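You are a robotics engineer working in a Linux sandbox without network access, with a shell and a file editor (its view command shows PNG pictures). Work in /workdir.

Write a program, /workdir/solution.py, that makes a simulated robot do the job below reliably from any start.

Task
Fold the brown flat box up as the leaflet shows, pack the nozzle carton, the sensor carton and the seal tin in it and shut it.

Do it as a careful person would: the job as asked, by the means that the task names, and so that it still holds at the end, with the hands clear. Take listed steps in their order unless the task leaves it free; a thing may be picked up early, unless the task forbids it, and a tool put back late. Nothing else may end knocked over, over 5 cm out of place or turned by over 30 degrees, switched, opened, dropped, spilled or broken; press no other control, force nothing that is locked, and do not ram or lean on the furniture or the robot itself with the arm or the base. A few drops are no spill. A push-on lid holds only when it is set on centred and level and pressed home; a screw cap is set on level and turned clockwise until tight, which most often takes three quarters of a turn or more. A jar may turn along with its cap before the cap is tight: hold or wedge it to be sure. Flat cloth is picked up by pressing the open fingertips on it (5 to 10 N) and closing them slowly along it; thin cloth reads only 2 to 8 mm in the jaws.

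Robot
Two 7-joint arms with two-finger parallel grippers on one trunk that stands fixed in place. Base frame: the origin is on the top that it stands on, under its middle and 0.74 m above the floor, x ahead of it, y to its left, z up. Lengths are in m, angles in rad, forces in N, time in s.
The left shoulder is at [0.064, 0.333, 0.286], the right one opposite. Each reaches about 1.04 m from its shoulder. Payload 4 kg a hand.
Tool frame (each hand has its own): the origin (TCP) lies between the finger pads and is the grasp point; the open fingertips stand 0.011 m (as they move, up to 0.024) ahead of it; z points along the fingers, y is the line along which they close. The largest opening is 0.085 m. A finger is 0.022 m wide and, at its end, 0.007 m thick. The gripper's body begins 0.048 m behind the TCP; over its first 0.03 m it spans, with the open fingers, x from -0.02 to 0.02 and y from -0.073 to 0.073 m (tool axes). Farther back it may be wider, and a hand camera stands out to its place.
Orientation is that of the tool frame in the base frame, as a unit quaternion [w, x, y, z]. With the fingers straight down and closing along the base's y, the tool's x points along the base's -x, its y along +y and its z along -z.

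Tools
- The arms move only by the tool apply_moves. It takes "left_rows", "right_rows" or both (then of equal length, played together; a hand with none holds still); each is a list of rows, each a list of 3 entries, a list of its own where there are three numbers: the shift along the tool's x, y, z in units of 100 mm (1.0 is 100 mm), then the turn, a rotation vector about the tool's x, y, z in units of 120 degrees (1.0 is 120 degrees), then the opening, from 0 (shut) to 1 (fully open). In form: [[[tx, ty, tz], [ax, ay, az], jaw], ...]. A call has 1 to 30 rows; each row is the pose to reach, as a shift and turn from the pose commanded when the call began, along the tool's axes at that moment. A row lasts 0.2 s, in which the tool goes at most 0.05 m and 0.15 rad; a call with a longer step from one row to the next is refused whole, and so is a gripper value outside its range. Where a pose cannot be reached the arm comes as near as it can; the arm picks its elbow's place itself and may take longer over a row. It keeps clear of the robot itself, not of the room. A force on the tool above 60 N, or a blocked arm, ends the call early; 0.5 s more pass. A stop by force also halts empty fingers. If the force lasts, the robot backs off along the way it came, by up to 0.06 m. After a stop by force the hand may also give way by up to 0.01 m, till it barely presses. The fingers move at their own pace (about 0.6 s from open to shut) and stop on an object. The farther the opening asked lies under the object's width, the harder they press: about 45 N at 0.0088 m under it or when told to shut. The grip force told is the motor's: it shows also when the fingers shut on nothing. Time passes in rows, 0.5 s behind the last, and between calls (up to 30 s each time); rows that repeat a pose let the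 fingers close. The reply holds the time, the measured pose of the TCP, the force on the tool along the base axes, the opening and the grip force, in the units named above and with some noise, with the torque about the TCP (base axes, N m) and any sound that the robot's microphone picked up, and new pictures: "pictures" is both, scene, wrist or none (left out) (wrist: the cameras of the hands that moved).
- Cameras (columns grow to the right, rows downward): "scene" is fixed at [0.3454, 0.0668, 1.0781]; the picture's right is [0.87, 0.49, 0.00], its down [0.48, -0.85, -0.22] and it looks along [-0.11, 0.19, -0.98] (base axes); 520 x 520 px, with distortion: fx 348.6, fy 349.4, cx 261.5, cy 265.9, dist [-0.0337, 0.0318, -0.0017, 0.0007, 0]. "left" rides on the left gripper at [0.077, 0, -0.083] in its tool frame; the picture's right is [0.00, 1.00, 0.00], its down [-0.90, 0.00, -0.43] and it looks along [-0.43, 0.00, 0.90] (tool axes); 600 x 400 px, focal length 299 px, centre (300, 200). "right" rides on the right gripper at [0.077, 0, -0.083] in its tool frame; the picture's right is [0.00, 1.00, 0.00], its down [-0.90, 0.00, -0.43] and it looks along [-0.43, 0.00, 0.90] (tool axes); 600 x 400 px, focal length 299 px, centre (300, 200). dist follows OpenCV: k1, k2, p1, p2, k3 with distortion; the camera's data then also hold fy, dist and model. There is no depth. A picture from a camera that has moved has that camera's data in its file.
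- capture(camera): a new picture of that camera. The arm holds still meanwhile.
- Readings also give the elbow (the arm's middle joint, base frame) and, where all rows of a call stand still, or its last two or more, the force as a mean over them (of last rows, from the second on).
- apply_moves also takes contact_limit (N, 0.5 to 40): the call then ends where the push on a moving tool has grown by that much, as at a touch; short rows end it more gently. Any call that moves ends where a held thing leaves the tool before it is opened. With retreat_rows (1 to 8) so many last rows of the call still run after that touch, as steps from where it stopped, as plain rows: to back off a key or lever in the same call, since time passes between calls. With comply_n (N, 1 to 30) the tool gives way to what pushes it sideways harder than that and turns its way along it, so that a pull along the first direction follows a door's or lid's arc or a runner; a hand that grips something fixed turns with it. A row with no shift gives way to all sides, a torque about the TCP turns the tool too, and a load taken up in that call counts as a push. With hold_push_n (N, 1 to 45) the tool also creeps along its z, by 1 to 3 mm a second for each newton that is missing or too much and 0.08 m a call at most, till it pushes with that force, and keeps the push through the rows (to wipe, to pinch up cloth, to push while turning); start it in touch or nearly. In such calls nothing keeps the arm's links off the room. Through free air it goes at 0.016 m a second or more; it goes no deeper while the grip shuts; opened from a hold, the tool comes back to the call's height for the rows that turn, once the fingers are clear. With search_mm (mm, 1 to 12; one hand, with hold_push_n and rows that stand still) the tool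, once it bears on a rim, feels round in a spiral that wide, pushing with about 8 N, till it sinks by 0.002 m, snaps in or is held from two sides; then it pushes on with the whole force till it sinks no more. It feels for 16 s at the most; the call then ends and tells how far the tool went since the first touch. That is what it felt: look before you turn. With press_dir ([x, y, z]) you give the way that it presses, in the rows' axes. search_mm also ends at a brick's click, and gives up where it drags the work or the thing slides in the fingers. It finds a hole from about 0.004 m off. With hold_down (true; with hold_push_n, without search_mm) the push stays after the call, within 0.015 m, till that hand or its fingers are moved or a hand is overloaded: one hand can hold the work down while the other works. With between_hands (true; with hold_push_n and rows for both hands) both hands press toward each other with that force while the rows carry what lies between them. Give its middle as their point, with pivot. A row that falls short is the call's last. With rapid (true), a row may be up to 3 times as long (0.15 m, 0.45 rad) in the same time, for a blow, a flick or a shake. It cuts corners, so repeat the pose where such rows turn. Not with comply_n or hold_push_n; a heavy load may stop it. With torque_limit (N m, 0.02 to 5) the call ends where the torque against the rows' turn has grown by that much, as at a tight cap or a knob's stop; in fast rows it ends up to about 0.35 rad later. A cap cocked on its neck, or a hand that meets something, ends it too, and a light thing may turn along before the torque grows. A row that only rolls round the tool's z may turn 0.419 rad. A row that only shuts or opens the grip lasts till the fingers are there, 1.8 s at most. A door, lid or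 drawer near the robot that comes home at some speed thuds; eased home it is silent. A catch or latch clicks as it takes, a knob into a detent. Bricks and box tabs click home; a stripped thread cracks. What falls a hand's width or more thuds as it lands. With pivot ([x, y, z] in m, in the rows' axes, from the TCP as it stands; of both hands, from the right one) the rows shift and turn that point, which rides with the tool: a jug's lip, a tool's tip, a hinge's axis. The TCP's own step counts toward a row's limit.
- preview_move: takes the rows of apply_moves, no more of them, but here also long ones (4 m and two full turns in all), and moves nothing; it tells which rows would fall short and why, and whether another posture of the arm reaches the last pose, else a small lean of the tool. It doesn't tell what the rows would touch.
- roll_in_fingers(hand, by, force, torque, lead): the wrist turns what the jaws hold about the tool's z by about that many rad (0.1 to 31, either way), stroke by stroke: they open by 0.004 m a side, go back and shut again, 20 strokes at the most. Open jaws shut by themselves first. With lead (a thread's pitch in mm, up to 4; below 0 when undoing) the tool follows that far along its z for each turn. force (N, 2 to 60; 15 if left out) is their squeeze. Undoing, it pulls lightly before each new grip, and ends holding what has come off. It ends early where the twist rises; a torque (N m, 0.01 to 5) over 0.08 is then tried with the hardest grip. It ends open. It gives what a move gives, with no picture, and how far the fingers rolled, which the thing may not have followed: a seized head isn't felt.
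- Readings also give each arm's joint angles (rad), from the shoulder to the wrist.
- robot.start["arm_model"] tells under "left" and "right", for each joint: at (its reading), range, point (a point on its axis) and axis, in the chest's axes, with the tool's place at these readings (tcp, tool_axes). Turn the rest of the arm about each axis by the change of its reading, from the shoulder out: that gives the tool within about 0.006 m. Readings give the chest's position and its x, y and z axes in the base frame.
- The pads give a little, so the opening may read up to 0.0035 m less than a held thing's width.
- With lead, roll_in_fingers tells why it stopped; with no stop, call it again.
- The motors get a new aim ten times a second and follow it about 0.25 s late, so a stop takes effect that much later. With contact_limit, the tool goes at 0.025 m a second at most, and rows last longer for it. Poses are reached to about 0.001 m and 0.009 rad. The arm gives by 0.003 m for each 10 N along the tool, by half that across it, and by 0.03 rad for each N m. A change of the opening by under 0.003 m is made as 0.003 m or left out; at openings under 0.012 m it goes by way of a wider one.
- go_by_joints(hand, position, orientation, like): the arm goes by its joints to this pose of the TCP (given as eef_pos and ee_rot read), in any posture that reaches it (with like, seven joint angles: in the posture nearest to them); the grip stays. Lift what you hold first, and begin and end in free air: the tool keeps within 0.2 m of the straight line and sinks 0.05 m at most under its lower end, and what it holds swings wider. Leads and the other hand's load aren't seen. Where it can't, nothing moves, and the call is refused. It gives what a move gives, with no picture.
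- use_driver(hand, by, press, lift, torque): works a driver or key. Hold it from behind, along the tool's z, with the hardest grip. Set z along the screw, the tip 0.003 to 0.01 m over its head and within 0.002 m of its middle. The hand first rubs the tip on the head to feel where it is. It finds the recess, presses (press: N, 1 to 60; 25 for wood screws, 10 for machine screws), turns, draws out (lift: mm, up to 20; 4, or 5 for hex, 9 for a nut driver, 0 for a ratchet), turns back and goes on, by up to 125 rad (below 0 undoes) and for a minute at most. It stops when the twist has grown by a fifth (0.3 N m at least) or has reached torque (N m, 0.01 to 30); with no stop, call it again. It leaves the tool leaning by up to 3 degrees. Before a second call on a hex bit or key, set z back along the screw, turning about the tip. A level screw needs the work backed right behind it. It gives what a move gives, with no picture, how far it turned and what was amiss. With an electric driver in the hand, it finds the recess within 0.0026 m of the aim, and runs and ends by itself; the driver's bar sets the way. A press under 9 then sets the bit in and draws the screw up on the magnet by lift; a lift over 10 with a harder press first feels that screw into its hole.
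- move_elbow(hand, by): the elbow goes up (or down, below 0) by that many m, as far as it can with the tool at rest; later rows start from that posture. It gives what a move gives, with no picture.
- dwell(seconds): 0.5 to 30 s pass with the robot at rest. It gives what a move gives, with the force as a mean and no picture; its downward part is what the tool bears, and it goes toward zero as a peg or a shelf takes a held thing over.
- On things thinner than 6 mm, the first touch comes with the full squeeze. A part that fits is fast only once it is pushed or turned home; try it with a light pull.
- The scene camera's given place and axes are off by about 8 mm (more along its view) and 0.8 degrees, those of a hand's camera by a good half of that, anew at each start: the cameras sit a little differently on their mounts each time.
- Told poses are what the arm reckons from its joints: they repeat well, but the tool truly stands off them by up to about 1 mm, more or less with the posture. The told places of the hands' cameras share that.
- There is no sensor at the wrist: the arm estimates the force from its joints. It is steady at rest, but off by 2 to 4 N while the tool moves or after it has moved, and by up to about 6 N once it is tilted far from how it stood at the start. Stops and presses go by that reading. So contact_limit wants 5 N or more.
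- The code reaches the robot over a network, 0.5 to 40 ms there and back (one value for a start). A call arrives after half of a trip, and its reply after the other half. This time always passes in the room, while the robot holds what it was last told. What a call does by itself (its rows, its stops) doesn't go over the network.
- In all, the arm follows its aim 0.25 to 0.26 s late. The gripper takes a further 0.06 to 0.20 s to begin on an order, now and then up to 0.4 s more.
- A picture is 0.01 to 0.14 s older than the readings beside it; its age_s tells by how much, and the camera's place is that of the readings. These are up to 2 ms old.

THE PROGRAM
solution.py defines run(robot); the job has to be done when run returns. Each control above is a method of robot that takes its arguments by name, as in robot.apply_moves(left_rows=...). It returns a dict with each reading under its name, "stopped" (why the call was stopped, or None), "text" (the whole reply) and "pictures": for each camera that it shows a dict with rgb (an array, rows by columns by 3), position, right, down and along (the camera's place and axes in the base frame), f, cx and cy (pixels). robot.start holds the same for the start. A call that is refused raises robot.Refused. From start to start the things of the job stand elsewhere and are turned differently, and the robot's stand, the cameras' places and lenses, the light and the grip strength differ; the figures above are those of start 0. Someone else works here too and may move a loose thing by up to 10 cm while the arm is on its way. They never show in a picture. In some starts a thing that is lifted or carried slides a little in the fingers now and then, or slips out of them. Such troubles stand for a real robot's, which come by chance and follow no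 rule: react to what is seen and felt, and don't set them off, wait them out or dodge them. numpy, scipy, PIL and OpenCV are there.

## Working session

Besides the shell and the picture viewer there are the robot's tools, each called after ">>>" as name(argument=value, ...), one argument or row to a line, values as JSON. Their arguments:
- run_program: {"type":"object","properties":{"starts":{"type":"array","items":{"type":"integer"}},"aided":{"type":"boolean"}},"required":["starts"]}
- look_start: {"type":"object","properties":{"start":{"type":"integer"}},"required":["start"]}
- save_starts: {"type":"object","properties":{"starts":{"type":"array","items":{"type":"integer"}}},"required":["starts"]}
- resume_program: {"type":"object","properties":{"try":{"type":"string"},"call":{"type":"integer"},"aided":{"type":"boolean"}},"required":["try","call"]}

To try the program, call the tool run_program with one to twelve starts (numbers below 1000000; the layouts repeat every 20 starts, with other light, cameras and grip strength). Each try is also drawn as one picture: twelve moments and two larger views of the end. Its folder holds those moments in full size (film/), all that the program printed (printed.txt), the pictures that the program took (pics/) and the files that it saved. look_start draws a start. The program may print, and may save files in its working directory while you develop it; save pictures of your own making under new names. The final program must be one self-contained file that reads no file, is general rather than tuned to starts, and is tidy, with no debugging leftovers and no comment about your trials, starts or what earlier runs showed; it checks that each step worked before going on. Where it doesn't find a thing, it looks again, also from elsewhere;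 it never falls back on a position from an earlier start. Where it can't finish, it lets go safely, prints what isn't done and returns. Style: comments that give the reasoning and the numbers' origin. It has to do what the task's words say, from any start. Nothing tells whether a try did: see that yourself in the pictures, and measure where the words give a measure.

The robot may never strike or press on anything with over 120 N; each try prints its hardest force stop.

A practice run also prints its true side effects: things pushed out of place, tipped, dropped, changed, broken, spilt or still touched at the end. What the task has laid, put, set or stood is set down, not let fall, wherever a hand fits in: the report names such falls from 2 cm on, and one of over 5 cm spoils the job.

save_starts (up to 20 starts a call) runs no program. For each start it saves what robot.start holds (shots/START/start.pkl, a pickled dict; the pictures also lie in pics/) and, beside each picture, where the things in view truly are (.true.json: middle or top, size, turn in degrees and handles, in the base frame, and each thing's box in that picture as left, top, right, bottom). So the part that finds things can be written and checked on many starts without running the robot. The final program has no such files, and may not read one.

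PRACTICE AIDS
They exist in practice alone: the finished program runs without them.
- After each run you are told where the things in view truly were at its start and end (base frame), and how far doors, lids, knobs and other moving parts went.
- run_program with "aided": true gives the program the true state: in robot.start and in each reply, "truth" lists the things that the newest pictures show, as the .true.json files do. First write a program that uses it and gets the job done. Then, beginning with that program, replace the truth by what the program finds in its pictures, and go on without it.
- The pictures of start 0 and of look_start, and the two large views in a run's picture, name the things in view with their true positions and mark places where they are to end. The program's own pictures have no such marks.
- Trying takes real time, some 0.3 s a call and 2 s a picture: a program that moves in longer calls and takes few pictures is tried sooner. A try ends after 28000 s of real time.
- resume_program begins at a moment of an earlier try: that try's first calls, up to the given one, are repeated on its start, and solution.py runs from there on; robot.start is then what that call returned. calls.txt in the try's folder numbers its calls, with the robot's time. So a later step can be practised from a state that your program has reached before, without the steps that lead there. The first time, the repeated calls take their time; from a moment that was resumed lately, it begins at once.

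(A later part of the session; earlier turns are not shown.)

```bash
cd /workdir; python3 -c "
import json,pickle,glob,numpy as np
from collections import defaultdict
D=defaultdict(list)
for i in range(20):
    T={}
    for f in glob.glob(f'shots/{i}/pics/*.true.json'):
        for t in json.load(open(f))['things']: T[t['name']]=t
    b=T['brown flat box']; c=np.array(b['centre']); y=np.radians(b['yaw'])
    # better yaw
    R=np.array([[np.cos(y),-np.sin(y),0],[np.sin(y),np.cos(y),0],[0,0,1]])
    for n,t in T.items():
        if n.startswith('brown') and 'pivot' in t:
            D[n].append(np.r_[R.T@(t['centre']-c),R.T@(t['pivot']-c),R.T@t['axis'],t['shut_open'],R.T@(t['handles'][0]-c) if 'handles' in t else [0,0,0]])
    if 'leaflet' in T: print(i,T['leaflet'])
np.set_printoptions(precision=4,suppress=True,linewidth=200)
for n,v in D.items(): print(n.ljust(36),len(v),np.mean(v,0), np.std(v,0)[:2])
"
```

```text
1 {'name': 'leaflet', 'centre': [0.478, -0.135, 0.133], 'size': [0.42, 0.193, 0.265], 'yaw': -93.0, 'tilt': 0, 'foot_top_z': [0.0, 0.265], 'box': [0, 133, 442, 400]}
3 {'name': 'leaflet', 'centre': [0.498, -0.177, 0.133], 'size': [0.42, 0.193, 0.265], 'yaw': -91.0, 'tilt': 0, 'foot_top_z': [0.0, 0.265], 'box': [0, 0, 427, 247]}
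4 {'name': 'leaflet', 'centre': [0.433, 0.003, 0.133], 'size': [0.42, 0.193, 0.265], 'yaw': -103.0, 'tilt': 0, 'foot_top_z': [0.0, 0.265], 'box': [0, 51, 64, 217]}
5 {'name': 'leaflet', 'centre': [0.432, 0.002, 0.133], 'size': [0.42, 0.193, 0.265], 'yaw': -108.0, 'tilt': 0, 'foot_top_z': [0.0, 0.265], 'box': [0, 89, 120, 278]}
6 {'name': 'leaflet', 'centre': [0.476, 0.032, 0.133], 'size': [0.42, 0.193, 0.265], 'yaw': -89.0, 'tilt': 0, 'foot_top_z': [0.0, 0.265], 'box': [0, 111, 130, 267]}
7 {'name': 'leaflet', 'centre': [0.415, -0.103, 0.133], 'size': [0.42, 0.193, 0.265], 'yaw': -72.0, 'tilt': 0, 'foot_top_z': [0.0, 0.265], 'box': [0, 22, 575, 376]}
8 {'name': 'leaflet', 'centre': [0.482, -0.116, 0.133], 'size': [0.42, 0.193, 0.265], 'yaw': -90.0, 'tilt': 0, 'foot_top_z': [0.0, 0.265], 'box': [0, 0, 306, 251]}
9 {'name': 'leaflet', 'centre': [0.439, 0.006, 0.133], 'size': [0.42, 0.193, 0.265], 'yaw': -87.0, 'tilt': 0, 'foot_top_z': [0.0, 0.265], 'box': [0, 0, 272, 253]}
12 {'name': 'leaflet', 'centre': [0.406, -0.242, 0.133], 'size': [0.42, 0.193, 0.265], 'yaw': -92.0, 'tilt': 0, 'foot_top_z': [0.0, 0.265], 'box': [0, 64, 284, 400]}
14 {'name': 'leaflet', 'centre': [0.452, -0.242, 0.133], 'size': [0.42, 0.193, 0.265], 'yaw': -101.0, 'tilt': 0, 'foot_top_z': [0.0, 0.265], 'box': [0, 0, 169, 177]}
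16 {'name': 'leaflet', 'centre': [0.393, -0.276, 0.133], 'size': [0.42, 0.193, 0.265], 'yaw': -95.0, 'tilt': 0, 'foot_top_z': [0.0, 0.265], 'box': [0, 0, 174, 188]}
17 {'name': 'leaflet', 'centre': [0.497, 0.003, 0.133], 'size': [0.42, 0.193, 0.265], 'yaw': -83.0, 'tilt': 0, 'foot_top_z': [0.0, 0.265], 'box': [0, 77, 145, 240]}
18 {'name': 'leaflet', 'centre': [0.447, 0.084, 0.133], 'size': [0.42, 0.193, 0.265], 'yaw': -72.0, 'tilt': 0, 'foot_top_z': [0.0, 0.265], 'box': [0, 69, 77, 206]}
19 {'name': 'leaflet', 'centre': [0.435, 0.078, 0.133], 'size': [0.42, 0.193, 0.265], 'yaw': -77.0, 'tilt': 0, 'foot_top_z': [0.0, 0.265], 'box': [0, 49, 56, 157]}
brown flat box right front ear       7 [ 0.111  -0.1076  0.      0.1116 -0.0783  0.     -1.0005  0.0025  0.     90.      0.      0.1065 -0.1303  0.    ] [0.0004 0.0007]
brown flat box inner wall            13 [-0.0002 -0.1616  0.     -0.0003 -0.1373  0.     -0.9998  0.0017  0.     90.      0.     -0.0002 -0.1776  0.    ] [0.0009 0.0004]
brown flat box wall top              13 [-0.0003 -0.1341  0.     -0.0003 -0.1307  0.     -0.9998  0.0017  0.     90.      0.      0.      0.      0.    ] [0.0008 0.0003]
brown flat box front wall            14 [-0.0002 -0.1062  0.     -0.0001 -0.0815  0.     -0.9998  0.001   0.     90.      0.      0.      0.      0.    ] [0.0006 0.0003]
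brown flat box right side            8 [ 0.111  -0.0003  0.      0.0864 -0.0003  0.     -0.0031 -1.0005  0.     90.      0.      0.      0.      0.    ] [0.0003 0.0006]
brown flat box right back ear        6 [ 0.111   0.1057  0.      0.1118  0.078   0.      1.     -0.0011  0.     90.      0.      0.1068  0.1265  0.    ] [0.0006 0.0005]
brown flat box right lid wing        7 [ 0.101   0.2105  0.      0.0822  0.2072  0.     -0.0013 -1.0005  0.     90.      0.      0.1151  0.2217  0.    ] [0.0009 0.0004]
brown flat box left front ear        17 [-0.1112 -0.1072  0.     -0.1119 -0.078   0.     -0.9993  0.0007  0.     90.      0.     -0.1013 -0.1302  0.    ] [0.0006 0.0005]
brown flat box left side             15 [-0.1111  0.0001  0.     -0.0867  0.      0.      0.001   0.9992  0.     90.      0.      0.      0.      0.    ] [0.0004 0.0005]
brown flat box left back ear         13 [-0.1111  0.1057  0.     -0.1119  0.0783  0.      0.9992 -0.0003  0.     90.      0.     -0.1013  0.1266  0.    ] [0.0005 0.0005]
brown flat box back wall             13 [ 0.0001  0.1063  0.      0.0001  0.0816  0.      0.9992 -0.0017  0.     90.      0.      0.      0.      0.    ] [0.0007 0.0003]
brown flat box left lid wing         15 [-0.1008  0.2106  0.     -0.0817  0.2076  0.      0.0009  0.9987  0.     90.      0.     -0.1149  0.2219  0.    ] [0.001  0.0007]
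brown flat box lid                   11 [ 0.0003  0.2072  0.      0.0002  0.1307  0.      0.999  -0.0022  0.     90.      0.      0.      0.      0.    ] [0.001  0.0003]
brown flat box lid flap              9 [ 0.0002  0.3039  0.      0.0003  0.2837  0.      0.9982 -0.      0.     90.      0.      0.0002  0.3167  0.    ] [0.0014 0.0003]
```

>>> look_start(
  start=9,
)

```text
time: 0.0
left_eef_pos: [0.4764, 0.261, 0.3112]
left_ee_rot: [0.0, 0.0, 1.0, 0.0]
left_contact_force: [0.0, 0.0, 0.0]
left_torque: [0.0, 0.0, 0.0]
left_finger_gap: 0.0851
left_finger_force: 0.1
left_joint angles: [-0.389, 0.379, -0.798, 1.496, 0.272, 1.381, 2.717]
left_elbow: [0.1969, 0.3941, 0.6779]
right_eef_pos: [0.4392, -0.1371, 0.3314]
right_ee_rot: [0.0, 0.0, 1.0, -0.001]
right_contact_force: [0.0, 0.0, 0.0]
right_torque: [0.0, 0.0, 0.0]
right_finger_gap: 0.0851
right_finger_force: 0.1
right_joint angles: [-0.023, 0.356, -0.714, 1.435, 0.234, 1.436, 2.452]
right_elbow: [0.2031, -0.3399, 0.682]
chest position: [-0.0, 0.0003, 0.2858]
chest axes: [[1.0, 0.0, 0.0], [0.0, 1.0, 0.0], [0.0, 0.0, 1.0]]
pictures: runs/002_start9/pics/000_scene.png, runs/002_start9/pics/000_right.png, runs/002_start9/pics/000_left.png
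```

```bash
mkdir -p /workdir/dev && cd /workdir && cat > dev/base.py <<'EOF'
import numpy as np, cv2, json, time
from scipy.spatial.transform import Rotation as Rot, Slerp
np.set_printoptions(precision=4, suppress=True, linewidth=200)

def q2R(q): return Rot.from_quat([q[1], q[2], q[3], q[0]]).as_matrix()
def R2q(R):
    x, y, z, w = Rot.from_matrix(R).as_quat(); return [float(w), float(x), float(y), float(z)]
def unit(v):
    v = np.asarray(v, float); return v / np.linalg.norm(v)
def frame(z, y):
    z = unit(z); y = np.asarray(y, float); y = unit(y - z * (y @ z))
    return np.column_stack([np.cross(y, z), y, z])
def frame_x(z, x):
    z = unit(z); x = np.asarray(x, float); x = unit(x - z * (x @ z))
    return np.column_stack([x, np.cross(z, x), z])
def rotv(v): return Rot.from_rotvec(v).as_matrix()

class Bot:
    def __init__(s, robot):
        s.r = robot; s.last = robot.start
        s.p = {}; s.R = {}; s.jaw = {}
        for h in ('left', 'right'):
            s.sync(h); s.jaw[h] = min(1.0, s.last[h + '_finger_gap'] / 0.085)
    def sync(s, h):
        s.p[h] = np.array(s.last[h + '_eef_pos'], float); s.R[h] = q2R(s.last[h + '_ee_rot'])
    def pos(s, h): return np.array(s.last[h + '_eef_pos'], float)
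    def force(s, h): return np.array(s.last[h + '_contact_force'], float)
    def path(s, h, ways, step=0.04, turn=0.14):
        out = []; p, R, j = s.p[h], s.R[h], s.jaw[h]
        for w in ways:
            p1 = np.asarray(w[0], float) if w[0] is not None else p
            R1 = w[1] if len(w) > 1 and w[1] is not None else R
            j1 = w[2] if len(w) > 2 and w[2] is not None else j
            rv = Rot.from_matrix(R.T @ R1).as_rotvec()
            n = max(1, int(np.ceil(max(np.linalg.norm(p1 - p) / step, np.linalg.norm(rv) / turn))))
            for k in range(1, n + 1):
                out.append((p + (p1 - p) * k / n, R @ rotv(rv * k / n), j1))
            p, R, j = p1, R1, j1
        return out
    def rows(s, h, poses):
        return [[(s.R[h].T @ (p - s.p[h]) / 0.1).tolist(), (Rot.from_matrix(s.R[h].T @ R).as_rotvec() / np.radians(120)).tolist(), float(j)] for p, R, j in poses]
    def play(s, paths, **kw):
        n = max(len(v) for v in paths.values())
        paths = {h: v + [v[-1]] * (n - len(v)) for h, v in paths.items()}
        for i in range(0, n, 30):
            args = {h + '_rows': s.rows(h, v[i:i + 30]) for h, v in paths.items()}
            k = dict(kw)
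            if i + 30 < n: k.pop('pictures', None)
            s.last = s.r.apply_moves(**args, **k)
            for h, v in paths.items():
                s.p[h], s.R[h], s.jaw[h] = v[i:i + 30][-1]
            if s.last['stopped']:
                print('STOPPED', s.last['stopped'])
                for h in paths: s.sync(h)
                break
        return s.last
    def move(s, h, *ways, step=0.04, turn=0.14, **kw):
        return s.play({h: s.path(h, ways, step, turn)}, **kw)
    def joints(s, h, p, R, like=None):
        kw = {} if like is None else {'like': [float(a) for a in like]}
        s.last = s.r.go_by_joints(hand=h, position=[float(a) for a in p], orientation=R2q(R), **kw)
        s.p[h] = np.array(p, float); s.R[h] = R
        return s.last
    def show(s, h, tag=''):
        L = s.last
        print(tag, h, 't', L['time'], 'pos', s.pos(h), 'err', (s.pos(h) - s.p[h]) * 1000, 'F', s.force(h), 'gap', L[h + '_finger_gap'], 'q', L[h + '_joint angles'])

def cam_pose(eye, target, up):
    """tool pose that puts the hand camera at eye looking at target, picture top toward up"""
    along = unit(np.asarray(target, float) - eye)
    down = -np.asarray(up, float); down = unit(down - along * (down @ along))
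    right = np.cross(down, along)
    C = np.column_stack([right, down, along])
    Ct = np.column_stack([[0, 1, 0], unit([-0.9017, 0, -0.4323]), unit([-0.4323, 0, 0.9017])])
    R = C @ Ct.T
    return np.asarray(eye) - R @ np.array([0.077, 0, -0.083]), R
EOF
cat > dev/t1.py <<'EOF'
def run(robot):
    b = Bot(robot)
    print([m for m in dir(robot) if not m.startswith('_')])
    print(robot.start.get('truth'))
    h='left'
    b.move('right', ([0.40,-0.35,0.40],))
    # leaflet close-ups
    for (y,z) in [(0.0,0.13),(0.13,0.19),(0.0,0.19),(-0.12,0.19),(0.1,0.11),(-0.05,0.11)]:
        tgt=np.array([0.35+ (z)*0.55,y,z])
        d = 0.27 if (y,z)==(0.0,0.13) else 0.17
        eye=tgt+d*unit([-0.7,0,0.7])
        p,R=cam_pose(eye,tgt,[0,0,1])
        print(p,R)
        r=b.move(h,(p,R),pictures='wrist')
        b.show(h)
    print(r['text'])
EOF
cat dev/base.py dev/t1.py > solution.py; python3 -c "
exec(open('solution.py').read())
tgt=np.array([0.42,0,0.13]);print(cam_pose(tgt+0.17*unit([-.7,0,.7]),tgt,[0,0,1]))"
```

```text
(array([0.3525, 0.    , 0.15  ]), array([[ 0.3319,  0.    ,  0.9433],
       [ 0.    , -1.    ,  0.    ],
       [ 0.9433,  0.    , -0.3319]]))
```

View /workdir/runs/002_start9/pics/000_scene.png

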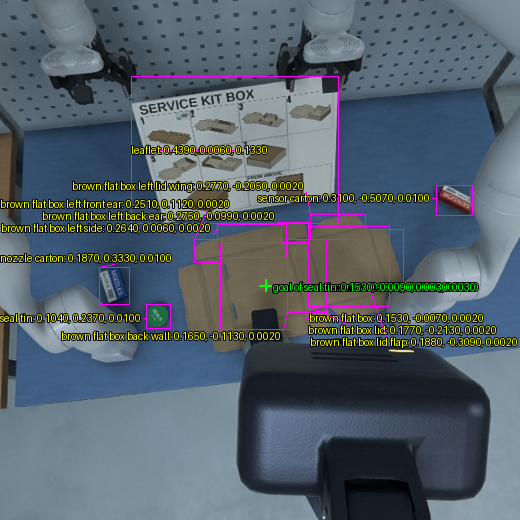

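View /workdir/runs/002_start9/pics/000_right.png

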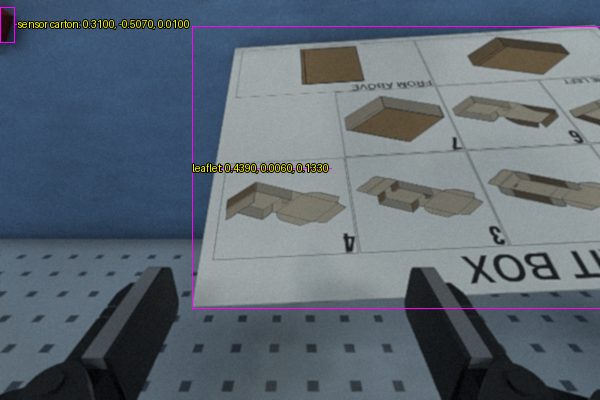

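```bash
cd /workdir && cat > dev/t1.py <<'EOF'
def run(robot):
    b = Bot(robot)
    print([m for m in dir(robot) if not m.startswith('_')])
    print(robot.start.get('truth'))
    h='left'
    b.move('right', ([0.40,-0.40,0.40],))
    b.move(h, ([0.30,0.2,0.35],))
    for (y,z) in [(0.14,0.2),(0.04,0.2),(-0.05,0.2),(-0.14,0.2),(-0.05,0.13),(0.04,0.13),(0.14,0.13)]:
        tgt=np.array([0.345+ (z)*0.52,y,z-0.02])
        d = 0.16
        eye=tgt+d*unit([-0.6,0,0.8])
        p,R=cam_pose(eye,tgt,[0,0,-1])
        r=b.move(h,(p,R),pictures='wrist')
        b.show(h)
    print(r['text'])
EOF
cat dev/base.py dev/t1.py > solution.py; python3 -c "
exec(open('solution.py').read())
tgt=np.array([0.45,0,0.18]);print(cam_pose(tgt+0.16*unit([-.6,0,.8]),tgt,[0,0,-1]))"
```

```text
(array([0.4457, 0.    , 0.2416]), array([[-0.9808,  0.    ,  0.1952],
       [ 0.    ,  1.    ,  0.    ],
       [-0.1952,  0.    , -0.9808]]))
```

>>> run_program(
  starts=[9],
  aided=true,
)

```text
start 9: the program ran to its end; ended at 13 s after 9 calls; force stops 0; side effects: none; picture: runs/003_start9/film.png
truly, at the start (base frame, m): brown flat box middle [0.153, -0.007, 0.002], turned -173.0 degrees; nozzle carton middle [0.187, 0.333, 0.01], turned -164.0 degrees; brown flat box inside top [0.153, -0.009, 0.003], turned -173.0 degrees; sensor carton middle [0.31, -0.507, 0.01], turned 53.0 degrees; seal tin middle [0.104, 0.237, 0.01], turned -148.0 degrees; leaflet middle [0.439, 0.006, 0.133], turned -87.0 degrees; brown flat box left back ear middle [0.275, -0.099, 0.002], turned to 0.0 degrees (shut 90.0, open 0.0); brown flat box left lid wing middle [0.277, -0.205, 0.002], turned to 0.0 degrees (shut 90.0, open 0.0); brown flat box left side middle [0.264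, 0.006, 0.002], turned to 0.0 degrees (shut 90.0, open 0.0); brown flat box left front ear middle [0.251, 0.112, 0.002], turned to -0.0 degrees (shut 90.0, open 0.0); brown flat box lid middle [0.177, -0.213, 0.002], turned to 0.0 degrees (shut 90.0, open 0.0); brown flat box back wall middle [0.165, -0.113, 0.002], turned to -0.0 degrees (shut 90.0, open 0.0); brown flat box lid flap middle [0.188, -0.309, 0.002], turned to 0.0 degrees (shut 90.0, open 0.0)
truly, at the end (base frame, m): brown flat box middle [0.153, -0.007, 0.002], turned -173.0 degrees; nozzle carton middle [0.187, 0.333, 0.01], turned -164.0 degrees; brown flat box inside top [0.153, -0.009, 0.003], turned -173.0 degrees; sensor carton middle [0.31, -0.507, 0.01], turned 53.0 degrees; seal tin middle [0.104, 0.237, 0.01], turned -148.0 degrees; leaflet middle [0.439, 0.006, 0.133], turned -87.0 degrees; brown flat box left front ear middle [0.251, 0.112, 0.002], turned to -0.0 degrees (shut 90.0, open 0.0); brown flat box left side middle [0.264, 0.006, 0.002], turned to 0.0 degrees (shut 90.0, open 0.0); brown flat box front wall middle [0.141, 0.099, 0.002], turned to -0.0 degrees (shut 90.0, open 0.0); brown flat box wall top middle [0.138, 0.126, 0.002], turned to -0.0 degrees (shut 90.0, open 0.0); brown flat box inner wall middle [0.135, 0.154, 0.002], turned to 0.0 degrees (shut 90.0, open 0.0); brown flat box left back ear middle [0.275, -0.099, 0.002], turned to 0.0 degrees (shut 90.0, open 0.0); brown flat box back wall middle [0.165, -0.113, 0.002], turned to -0.0 degrees (shut 90.0, open 0.0); brown flat box left lid wing middle [0.277, -0.205, 0.002], turned to 0.0 degrees (shut 90.0, open 0.0); brown flat box right front ear middle [0.031, 0.087, 0.002], turned to -0.0 degrees (shut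 90.0, open 0.0); brown flat box right side middle [0.043, -0.02, 0.002], turned to 0.0 degrees (shut 90.0, open 0.0)
truly, parts that move: brown flat box left back ear turns from 90 (shut) to 0 (open) degrees: 0 at the start, 0 to 0 on the way, 0 at the end; brown flat box left lid wing turns from 90 (shut) to 0 (open) degrees: 0 at the start, 0 to 0 on the way, 0 at the end; brown flat box left side turns from 90 (shut) to 0 (open) degrees: 0 at the start, 0 to 0 on the way, 0 at the end; brown flat box left front ear turns from 90 (shut) to 0 (open) degrees: -0 at the start, -0 to -0 on the way, -0 at the end; brown flat box lid turns from 90 (shut) to 0 (open) degrees: 0 at the start, 0 to 0 on the way, 0 at the end; brown flat box back wall turns from 90 (shut) to 0 (open) degrees: -0 at the start, -0 to -0 on the way, -0 at the end; brown flat box lid flap turns from 90 (shut) to 0 (open) degrees: 0 at the start, 0 to 0 on the way, 0 at the end; brown flat box inner wall turns from 90 (shut) to 0 (open) degrees: 0 at the start, 0 to 0 on the way, 0 at the end
 0.002], 'now': -0.0, 'shut_open': [90.0, 0.0]}, {'name': 'brown flat box lid', 'centre': [0.177, -0.213, 0.002], 'moves': 'turns', 'axis': [-0.99, -0.11, 0.0], 'pivot': [0.168, -0.137, 0.002], 'now': 0.0, 'shut_open': [90.0, 0.0]}, {'name': 'brown flat box back wall', 'centre': [0.165, -0.113, 0.002], 'moves': 'turns', 'axis': [-0.99, -0.11, 0.0], 'pivot': [0.162, -0.088, 0.002], 'now': -0.0, 'shut_open': [90.0, 0.0]}, {'name': 'brown flat box lid flap', 'centre': [0.188, -0.309, 0.002], 'handles': [[0.189, -0.321, 0.002]], 'moves': 'turns', 'axis': [-0.99, -0.11, 0.0], 'pivot': [0.185, -0.289, 0.002], 'now': 0.0, 'shut_open': [90.0, 0.0]}]
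 left t 5.6 pos [0.4443 0.1403 0.2412] err [-0.4194  0.3    -0.4257] F [0.5 2.  1.2] gap 0.0851 q [-0.127, 0.356, -0.864, 1.808, 0.473, 0.99, 2.217]
 left t 6.7 pos [0.4445 0.0399 0.2415] err [-0.2194 -0.1    -0.1257] F [-0.3  1.4  0.5] gap 0.0851 q [0.19, 0.489, -0.806, 1.623, 0.567, 1.107, 1.984]
 left t 7.9 pos [ 0.4448 -0.05    0.2418] err [0.0806 0.     0.1743] F [1.6 2.7 0. ] gap 0.0851 q [0.431, 0.625, -0.756, 1.393, 0.627, 1.229, 1.873]
 left t 9.0 pos [ 0.4444 -0.1396  0.2413] err [-0.3194  0.4    -0.3257] F [-0.4  1.   1. ] gap 0.0851 q [0.649, 0.778, -0.705, 1.093, 0.67, 1.37, 1.84]
 left t 10.3 pos [ 0.4081 -0.0493  0.1723] err [-0.2194  0.7     0.6743] F [0.8 0.1 0.8] gap 0.0851 q [0.48, 0.644, -0.712, 1.606, 0.689, 1.026, 1.709]
 left t 11.5 pos [0.4085 0.0404 0.1719] err [0.1806 0.4    0.2743] F [ 0.9 -0.9  1.9] gap 0.0851 q [0.26, 0.515, -0.752, 1.836, 0.66, 0.894, 1.805]
 left t 12.8 pos [0.4079 0.1405 0.1718] err [-0.4194  0.5     0.1743] F [ 0.7 -0.3  0.7] gap 0.0851 q [-0.042, 0.391, -0.806, 2.028, 0.602, 0.768, 2.012]
time: 12.8
left_eef_pos: [0.4079, 0.1405, 0.1718]
left_ee_rot: [0.099, 0.001, 0.995, -0.001]
left_contact_force: [0.7, -0.3, 0.7]
left_torque: [0.03, 0.03, 0.05]
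left_finger_gap: 0.0851
left_finger_force: 0.1
left_joint angles: [-0.042, 0.391, -0.806, 2.028, 0.602, 0.768, 2.012]
left_elbow: [0.216, 0.3441, 0.677]
right_eef_pos: [0.3999, -0.4, 0.3999]
right_ee_rot: [0.0, 0.0, 1.0, -0.001]
right_contact_force: [0.8, 2.2, 1.9]
right_torque: [-0.23, 0.18, -0.05]
right_finger_gap: 0.0851
right_finger_force: 0.1
right_joint angles: [-1.206, 0.265, -1.309, 1.452, 0.258, 1.618, 3.061]
right_elbow: [0.088, -0.4309, 0.693]
left joints allow a turn about the tool's z of: [1.571, -6.283]
chest position: [-0.0, 0.0003, 0.2858]
chest axes: [[1.0, 0.0001, 0.0], [-0.0001, 1.0, 0.0], [0.0, 0.0, 1.0]]
```

```bash
cd /workdir; ls runs/003_start9 runs/003_start9/pics runs/003_start9/film; head -c 1500 runs/003_start9/printed.txt; cat runs/003_start9/calls.txt | cut -c1-200; python3 -c "
from PIL import Image
import glob
fs=sorted(glob.glob('runs/003_start9/pics/*left.png'))[-7:]
W=Image.new('RGB',(1800,1200))
for j,f in enumerate(fs): W.paste(Image.open(f).rotate(180),((j%3)*600,(j//3)*400))
W.save('/tmp/a.png')"
```

```text
runs/003_start9:
calls.txt
film
film.png
pics
printed.txt
solution.py

runs/003_start9/film:
00_0s.png
01_0s.png
02_6s.png
03_6s.png
04_6s.png
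05_6s.png
06_11s.png
07_11s.png
08_11s.png
09_11s.png
10_13s.png
11_13s.png

runs/003_start9/pics:
000_left.json
000_left.png
000_right.json
000_right.png
000_scene.json
000_scene.png
003_left.json
003_left.png
005_left.json
005_left.png
006_left.json
006_left.png
007_left.json
007_left.png
008_left.json
008_left.png
009_left.json
009_left.png
011_left.json
011_left.png
['Refused', 'start']
[{'name': 'brown flat box', 'centre': [0.153, -0.007, 0.002], 'size': [0.173, 0.163, 0.003], 'yaw': -173.0, 'tilt': 0, 'foot_top_z': [0.0, 0.003]}, {'name': 'nozzle carton', 'centre': [0.187, 0.333, 0.01], 'size': [0.075, 0.044, 0.02], 'yaw': -164.0, 'tilt': 0, 'foot_top_z': [0.0, 0.02]}, {'name': 'brown flat box inside', 'top': [0.153, -0.009, 0.003], 'size': [0.146, 0.126], 'yaw': -173.0}, {'name': 'sensor carton', 'centre': [0.31, -0.507, 0.01], 'size': [0.085, 0.034, 0.02], 'yaw': 53.0, 'tilt': 0, 'foot_top_z': [0.0, 0.02]}, {'name': 'seal tin', 'centre': [0.104, 0.237, 0.01], 'size': [0.051, 0.051, 0.02], 'yaw': -148.0, 'tilt': 0, 'foot_top_z': [0.0, 0.02]}, {'name': 'leaflet', 'centre': [0.439, 0.006, 0.133], 'size': [0.42, 0.193, 0.265], 'yaw': -87.0, 'tilt': 0, 'foot_top_z': [0.0, 0.265]}, {'name': 'brown flat box left back ear', 'centre': [0.275, -0.099, 0.002], 'handles': [[0.268, -0.121, 0.002]], 'moves': 'turns', 'axis': [-0.99, -0.11, 0.0], 'pivot': [0.273, -0.072, 0.002], 'now': 0.0, 'shut_open': [90.0, 0.0]}, {'name': 'brown flat box left lid wing', 'centre': [0.277, -0.205, 0.002], 'handles': [[0.293, -0.214, 0.002]], 'moves': 'turns', 'axis': [0.11, -0.99, 0.0], 'pivot': [0.258, -0.204, 0.002], 'now': 0.0, 'shut_open': [90.0, 0.0]}, {'name': 'brown flat box left side', 'centre': [0.264, 0.006, 0.002], 'moves': 'turns', 'axis': [0.11, -0.99, 0.0], 'pivot': [0.239, 0.003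, 0.002], 'now': 0.0, 'shut_open': [90.0, 0.0]}, {'name': 'brown flat b1 2.4 s apply_moves
2 3.9 s apply_moves
3 5.6 s apply_moves
4 6.7 s apply_moves
5 7.9 s apply_moves
6 9.0 s apply_moves
7 10.3 s apply_moves
8 11.5 s apply_moves
9 12.8 s apply_moves
```

View /tmp/a.png

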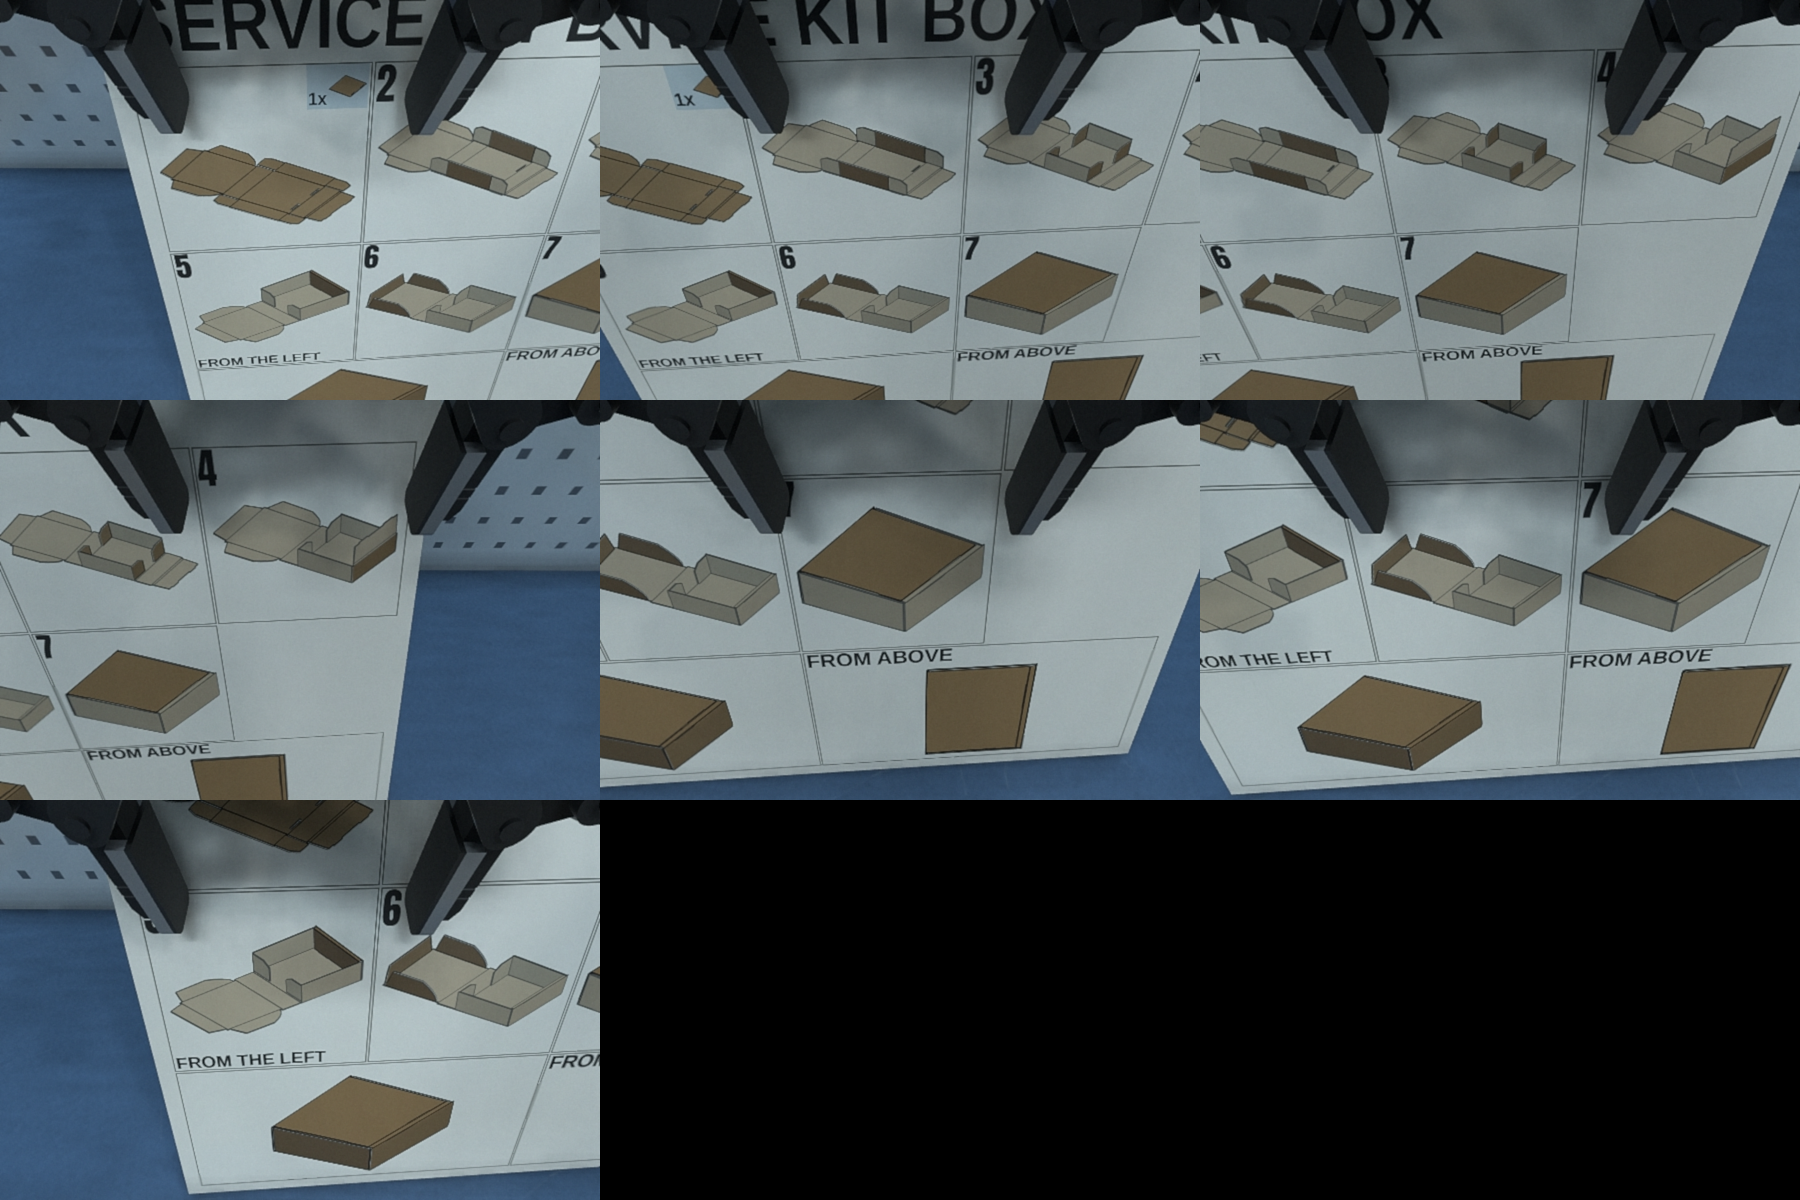

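```bash
cd /workdir && cat >> dev/base.py <<'EOF'

Z = np.array([0, 0, 1.0])
class Truth:
    def __init__(s, b): s.b = b; s.T = {}; s.update(b.r.start)
    def update(s, rep):
        s.seen = []
        for t in rep.get('truth') or []:
            n = t['name'].replace('brown flat box', 'box').replace('box ', ''); s.T[n] = t; s.seen.append(n)
        if 'box' in s.T:
            t = s.T['box']; s.c = np.array([t['centre'][0], t['centre'][1], 0.0]); s.yaw = np.radians(t['yaw'])
            s.R = rotv([0, 0, s.yaw])
    def look(s, tag='', cams=('scene',)):
        seen = []
        for c in cams:
            s.update(s.b.r.capture(camera=c)); seen += s.seen
        s.report(tag, seen)
    def report(s, tag='', seen=None):
        seen = s.seen if seen is None else seen
        t = s.T['box']
        print(tag, '| box' if 'box' in seen else '| (old)', t['centre'], t['yaw'], t.get('tilt'), {n: s.T[n]['now'] for n in dict.fromkeys(seen) if 'now' in s.T[n] and abs(s.T[n]['now']) > 0.01})
    def P(s, x, y, z=0.0): return s.c + s.R @ np.array([x, y, z])
    def V(s, x, y, z=0.0): return s.R @ np.array([x, y, z], float)
EOF
cat > dev/t2.py <<'EOF'
def run(robot):
    b = Bot(robot); T = Truth(b)
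    TIP = 0.024
    # holder: right hand, leaning to its own side
    zr = unit([0.0, 0.35, -1]); Rr = frame_x(zr, [0, -1, 0])
    ph = T.P(0.01, 0.03, 0.003)
    b.move('right', (None, None, 0), ([0.3, -0.15, 0.33], None), (ph - zr * (TIP + 0.1), Rr), (ph - zr * (TIP + 0.01), Rr))
    b.show('right', 'above')
    b.move('right', (None,), (None,), (None,), (None,), (None,), (None,), (None,), (None,), hold_push_n=15, hold_down=True, press_dir=(Rr.T @ -Z).tolist())
    b.show('right', 'held'); print(b.last['text'])
    # folder
    zl = unit([0.0, -0.2, -1]); Rl = frame(zl, T.V(1, 0)*-1)
    if Rl[1,0] < 0: Rl = frame(zl, T.V(1,0))
    print(Rl)
    pe = T.P(-0.1357 - 0.015, -0.03, 0)
    b.move('left', (None, None, 0), ([0.3, 0.1, 0.3], Rl), (pe - zl * (TIP + 0.1), Rl), (pe - zl * (TIP + 0.01), Rl), pictures='both')
    b.show('left', 'above'); T.update(b.last); T.report()
    b.move('left', (b.p['left'] - Z * 0.02,), step=0.002, contact_limit=6)
    b.show('left', 'touch'); print(b.last['text'])
EOF
cat dev/base.py dev/t2.py > solution.py
```

```text
(no output)
```

>>> run_program(
  starts=[9],
  aided=true,
)

```text
start 9: the program ran to its end; ended at 15 s after 4 calls; force stops 0; side effects: none; picture: runs/004_start9/film.png
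truly, at the start (base frame, m): brown flat box middle [0.153, -0.007, 0.002], turned -173.0 degrees; nozzle carton middle [0.187, 0.333, 0.01], turned -164.0 degrees; brown flat box inside top [0.153, -0.009, 0.003], turned -173.0 degrees; sensor carton middle [0.31, -0.507, 0.01], turned 53.0 degrees; seal tin middle [0.104, 0.237, 0.01], turned -148.0 degrees; leaflet middle [0.439, 0.006, 0.133], turned -87.0 degrees; brown flat box left back ear middle [0.275, -0.099, 0.002], turned to 0.0 degrees (shut 90.0, open 0.0); brown flat box left lid wing middle [0.277, -0.205, 0.002], turned to 0.0 degrees (shut 90.0, open 0.0); brown flat box left side middle [0.264, 0.006, 0.002], turned to 0.0 degrees (shut 90.0, open 0.0); brown flat box left front ear middle [0.251, 0.112, 0.002], turned to -0.0 degrees (shut 90.0, open 0.0); brown flat box lid middle [0.177, -0.213, 0.002], turned to 0.0 degrees (shut 90.0, open 0.0); brown flat box back wall middle [0.165, -0.113, 0.002], turned to -0.0 degrees (shut 90.0, open 0.0); brown flat box lid flap middle [0.188, -0.309, 0.002], turned to 0.0 degrees (shut 90.0, open 0.0)
truly, at the end (base frame, m): brown flat box middle [0.153, -0.007, 0.002], turned -173.0 degrees; nozzle carton middle [0.187, 0.333, 0.01], turned -164.0 degrees; brown flat box inside top [0.153, -0.009, 0.003], turned -173.0 degrees; sensor carton middle [0.31, -0.507, 0.01], turned 53.0 degrees; seal tin middle [0.104, 0.237, 0.01], turned -148.0 degrees; brown flat box left side middle [0.264, 0.006, 0.002], turned to 0.0 degrees (shut 90.0, open 0.0); brown flat box left front ear middle [0.251, 0.112, 0.002], turned to -0.0 degrees (shut 90.0, open 0.0); brown flat box back wall middle [0.165, -0.113, 0.002], turned to -0.0 degrees (shut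 90.0, open 0.0); leaflet middle [0.439, 0.006, 0.133], turned -87.0 degrees; brown flat box left back ear middle [0.275, -0.099, 0.002], turned to 0.0 degrees (shut 90.0, open 0.0); brown flat box front wall middle [0.141, 0.099, 0.002], turned to -0.0 degrees (shut 90.0, open 0.0); brown flat box right back ear middle [0.055, -0.125, 0.002], turned to 0.0 degrees (shut 90.0, open 0.0); brown flat box wall top middle [0.138, 0.126, 0.002], turned to -0.0 degrees (shut 90.0, open 0.0); brown flat box lid middle [0.177, -0.213, 0.002], turned to 0.0 degrees (shut 90.0, open 0.0); brown flat box right side middle [0.043, -0.02, 0.002], turned to 0.0 degrees (shut 90.0, open 0.0); brown flat box inner wall middle [0.135, 0.154, 0.002], turned to 0.0 degrees (shut 90.0, open 0.0)
truly, parts that move: brown flat box left back ear turns from 90 (shut) to 0 (open) degrees: 0 at the start, 0 to 0 on the way, 0 at the end; brown flat box left lid wing turns from 90 (shut) to 0 (open) degrees: 0 at the start, 0 to 0 on the way, 0 at the end; brown flat box left side turns from 90 (shut) to 0 (open) degrees: 0 at the start, 0 to 0 on the way, 0 at the end; brown flat box left front ear turns from 90 (shut) to 0 (open) degrees: -0 at the start, -0 to -0 on the way, -0 at the end; brown flat box lid turns from 90 (shut) to 0 (open) degrees: 0 at the start, 0 to 0 on the way, 0 at the end; brown flat box back wall turns from 90 (shut) to 0 (open) degrees: -0 at the start, -0 to -0 on the way, -0 at the end; brown flat box lid flap turns from 90 (shut) to 0 (open) degrees: 0 at the start, 0 to 0 on the way, 0 at the end; brown flat box right back ear turns from 90 (shut) to 0 (open) degrees: 0 at the start, 0 to 0 on the way, 0 at the end
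, -0.4]
left_mean force: [-0.12, -0.21, -0.35]
left_torque: [0.05, -0.02, -0.01]
left_finger_gap: 0.0851
left_finger_force: 0.1
left_joint angles: [-0.389, 0.379, -0.798, 1.496, 0.272, 1.381, 2.717]
left_elbow: [0.1969, 0.3941, 0.6779]
right_eef_pos: [0.1635, -0.085, 0.1397]
right_ee_rot: [0.108, -0.639, 0.754, 0.108]
right_contact_force: [-0.2, -0.8, 1.2]
right_mean force: [-0.16, -0.57, 0.84]
right_still pressing with: 15
right_torque: [0.03, -0.05, -0.03]
right_finger_gap: 0.0
right_finger_force: 16.3
right_joint angles: [-0.194, 0.442, -1.525, 2.534, 0.988, 0.45, 2.41]
right_elbow: [0.2289, -0.3749, 0.669]
right hand out of reach, approached as far as the arm can: row 2 (row 2: joint 4 at its end (1 is at the shoulder); short by 0.0 m and 0.0 rad)
right joints allow a turn about the tool's z of: [5.585, -0.698]
chest position: [-0.0, 0.0003, 0.2858]
chest axes: [[1.0, 0.0, 0.0], [0.0, 1.0, 0.0], [0.0, 0.0, 1.0]]
[[-0.1195  0.9928  0.    ]
 [ 0.9735  0.1172 -0.1961]
 [-0.1947 -0.0234 -0.9806]]
above left t 13.0 pos [0.2998 0.048  0.0336] err [0.8794 0.19   0.2603] F [0.1 0.7 0.7] gap 0.0 q [-0.049, 1.136, -1.319, 2.227, 1.471, 0.948, 2.459]
 | box [0.153, -0.007, 0.002] -173.0 0 {}
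STOPPED stopped in row 7 (left hand): the force on the tool changed by as much as was asked; the commanded pose now lies on the row's line, as far along as the tool got
touch left t 14.9 pos [0.2995 0.0474 0.0257] err [0. 0. 0.] F [-0.2  0.2  1.6] gap 0.0 q [-0.038, 1.148, -1.297, 2.231, 1.501, 0.941, 2.44]
time: 14.9
left_eef_pos: [0.2995, 0.0474, 0.0257]
left_ee_rot: [0.067, 0.66, 0.745, -0.073]
left_contact_force: [-0.2, 0.2, 1.6]
left_torque: [-0.01, -0.12, 0.09]
left_finger_gap: 0.0
left_finger_force: 17.9
left_joint angles: [-0.038, 1.148, -1.297, 2.231, 1.501, 0.941, 2.44]
left_elbow: [0.4411, 0.3551, 0.4639]
right_eef_pos: [0.1635, -0.0846, 0.1386]
right_ee_rot: [0.105, -0.639, 0.755, 0.105]
right_contact_force: [-0.2, -0.9, 1.3]
right_still pressing with: 15
right_torque: [0.05, -0.08, 0.0]
right_finger_gap: 0.0
right_finger_force: 16.8
right_joint angles: [-0.175, 0.469, -1.534, 2.529, 1.014, 0.485, 2.372]
right_elbow: [0.2399, -0.373, 0.6641]
left joints allow a turn about the tool's z of: [0.524, -6.283]
chest position: [-0.0, 0.0003, 0.2858]
chest axes: [[1.0, 0.0, 0.0], [0.0, 1.0, 0.0], [0.0, 0.0, 1.0]]
stopped in row 7 (left hand): the force on the tool changed by as much as was asked; the commanded pose now lies on the row's line, as far along as the tool got
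```

```bash
cd /workdir; head -20 runs/004_start9/printed.txt | cut -c1-400
```

```text
above right t 5.9 pos [ 0.1619 -0.0859  0.1426] err [ 15.1694 -36.673  107.5088] F [-0.1 -0.6  1.3] gap 0.0 q [-0.216, 0.445, -1.562, 2.532, 0.969, 0.468, 2.423]
held right t 6.9 pos [ 0.1635 -0.085   0.1397] err [ 16.7694 -35.773  104.6088] F [-0.2 -0.8  1.2] gap 0.0 q [-0.194, 0.442, -1.525, 2.534, 0.988, 0.45, 2.41]
time: 6.9
left_eef_pos: [0.4764, 0.261, 0.3112]
left_ee_rot: [0.0, 0.0, 1.0, 0.0]
left_contact_force: [-0.1, -0.2, -0.4]
left_mean force: [-0.12, -0.21, -0.35]
left_torque: [0.05, -0.02, -0.01]
left_finger_gap: 0.0851
left_finger_force: 0.1
left_joint angles: [-0.389, 0.379, -0.798, 1.496, 0.272, 1.381, 2.717]
left_elbow: [0.1969, 0.3941, 0.6779]
right_eef_pos: [0.1635, -0.085, 0.1397]
right_ee_rot: [0.108, -0.639, 0.754, 0.108]
right_contact_force: [-0.2, -0.8, 1.2]
right_mean force: [-0.16, -0.57, 0.84]
right_still pressing with: 15
right_torque: [0.03, -0.05, -0.03]
right_finger_gap: 0.0
right_finger_force: 16.3
```

View /workdir/runs/004_start9/film.png

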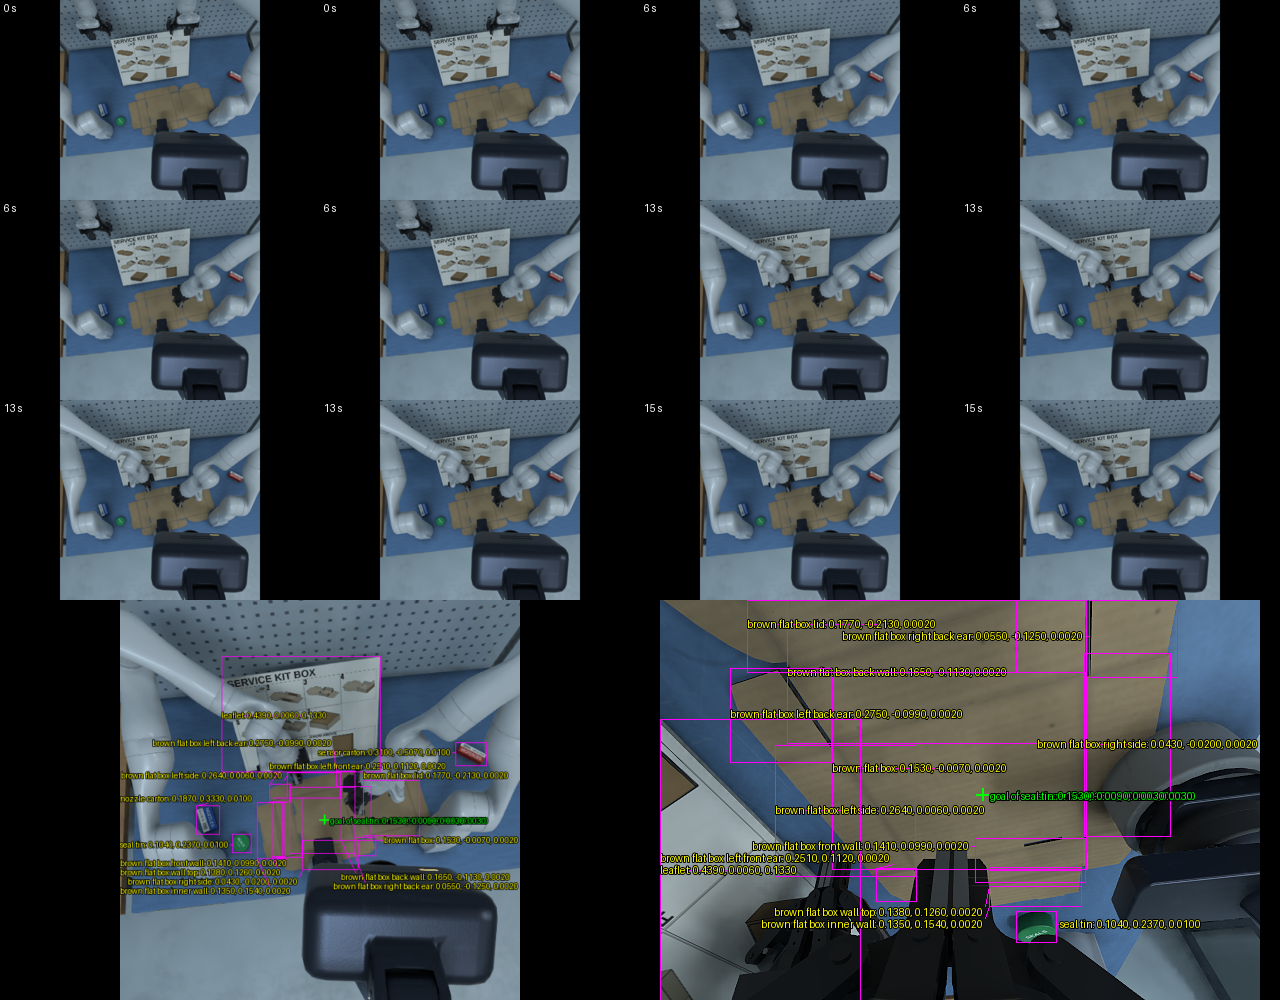

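```bash
cd /workdir && cat > dev/t2.py <<'EOF'
def run(robot):
    b = Bot(robot); T = Truth(b)
    TIP = 0.024
    zr = unit([0.0, 0.1, -1]); Rr = frame_x(zr, [0, -1, 0])
    ph = T.P(0.0, 0.03, 0.003)
    b.move('right', (None, None, 0), ([0.3, -0.1, 0.33], None), (ph - zr * (TIP + 0.15), Rr), (ph - zr * (TIP + 0.01), Rr))
    b.show('right', 'above')
    b.move('right', *[(None,)] * 10, hold_push_n=15, hold_down=True, press_dir=(Rr.T @ -Z).tolist())
    b.show('right', 'held'); print(b.last['text'])
    # folder: tool y across the hinge
    Rl = frame_x(-Z, T.V(0, -1))
    pe = T.P(-0.1357 - 0.02, -0.03, 0)
    b.move('left', (None, None, 0), ([0.33, 0.1, 0.3], Rl), (pe + Z * (TIP + 0.1), Rl), (pe + Z * (TIP + 0.006), Rl))
    b.show('left', 'above')
    for k in range(8):
        b.move('left', (b.p['left'] - Z * 0.001,), (None,), (None,))
        b.show('left', 'down')
        if b.force('left')[2] > 8: break
    T.look('', ('left',))
EOF
cat dev/base.py dev/t2.py > solution.py
```

```text
(no output)
```

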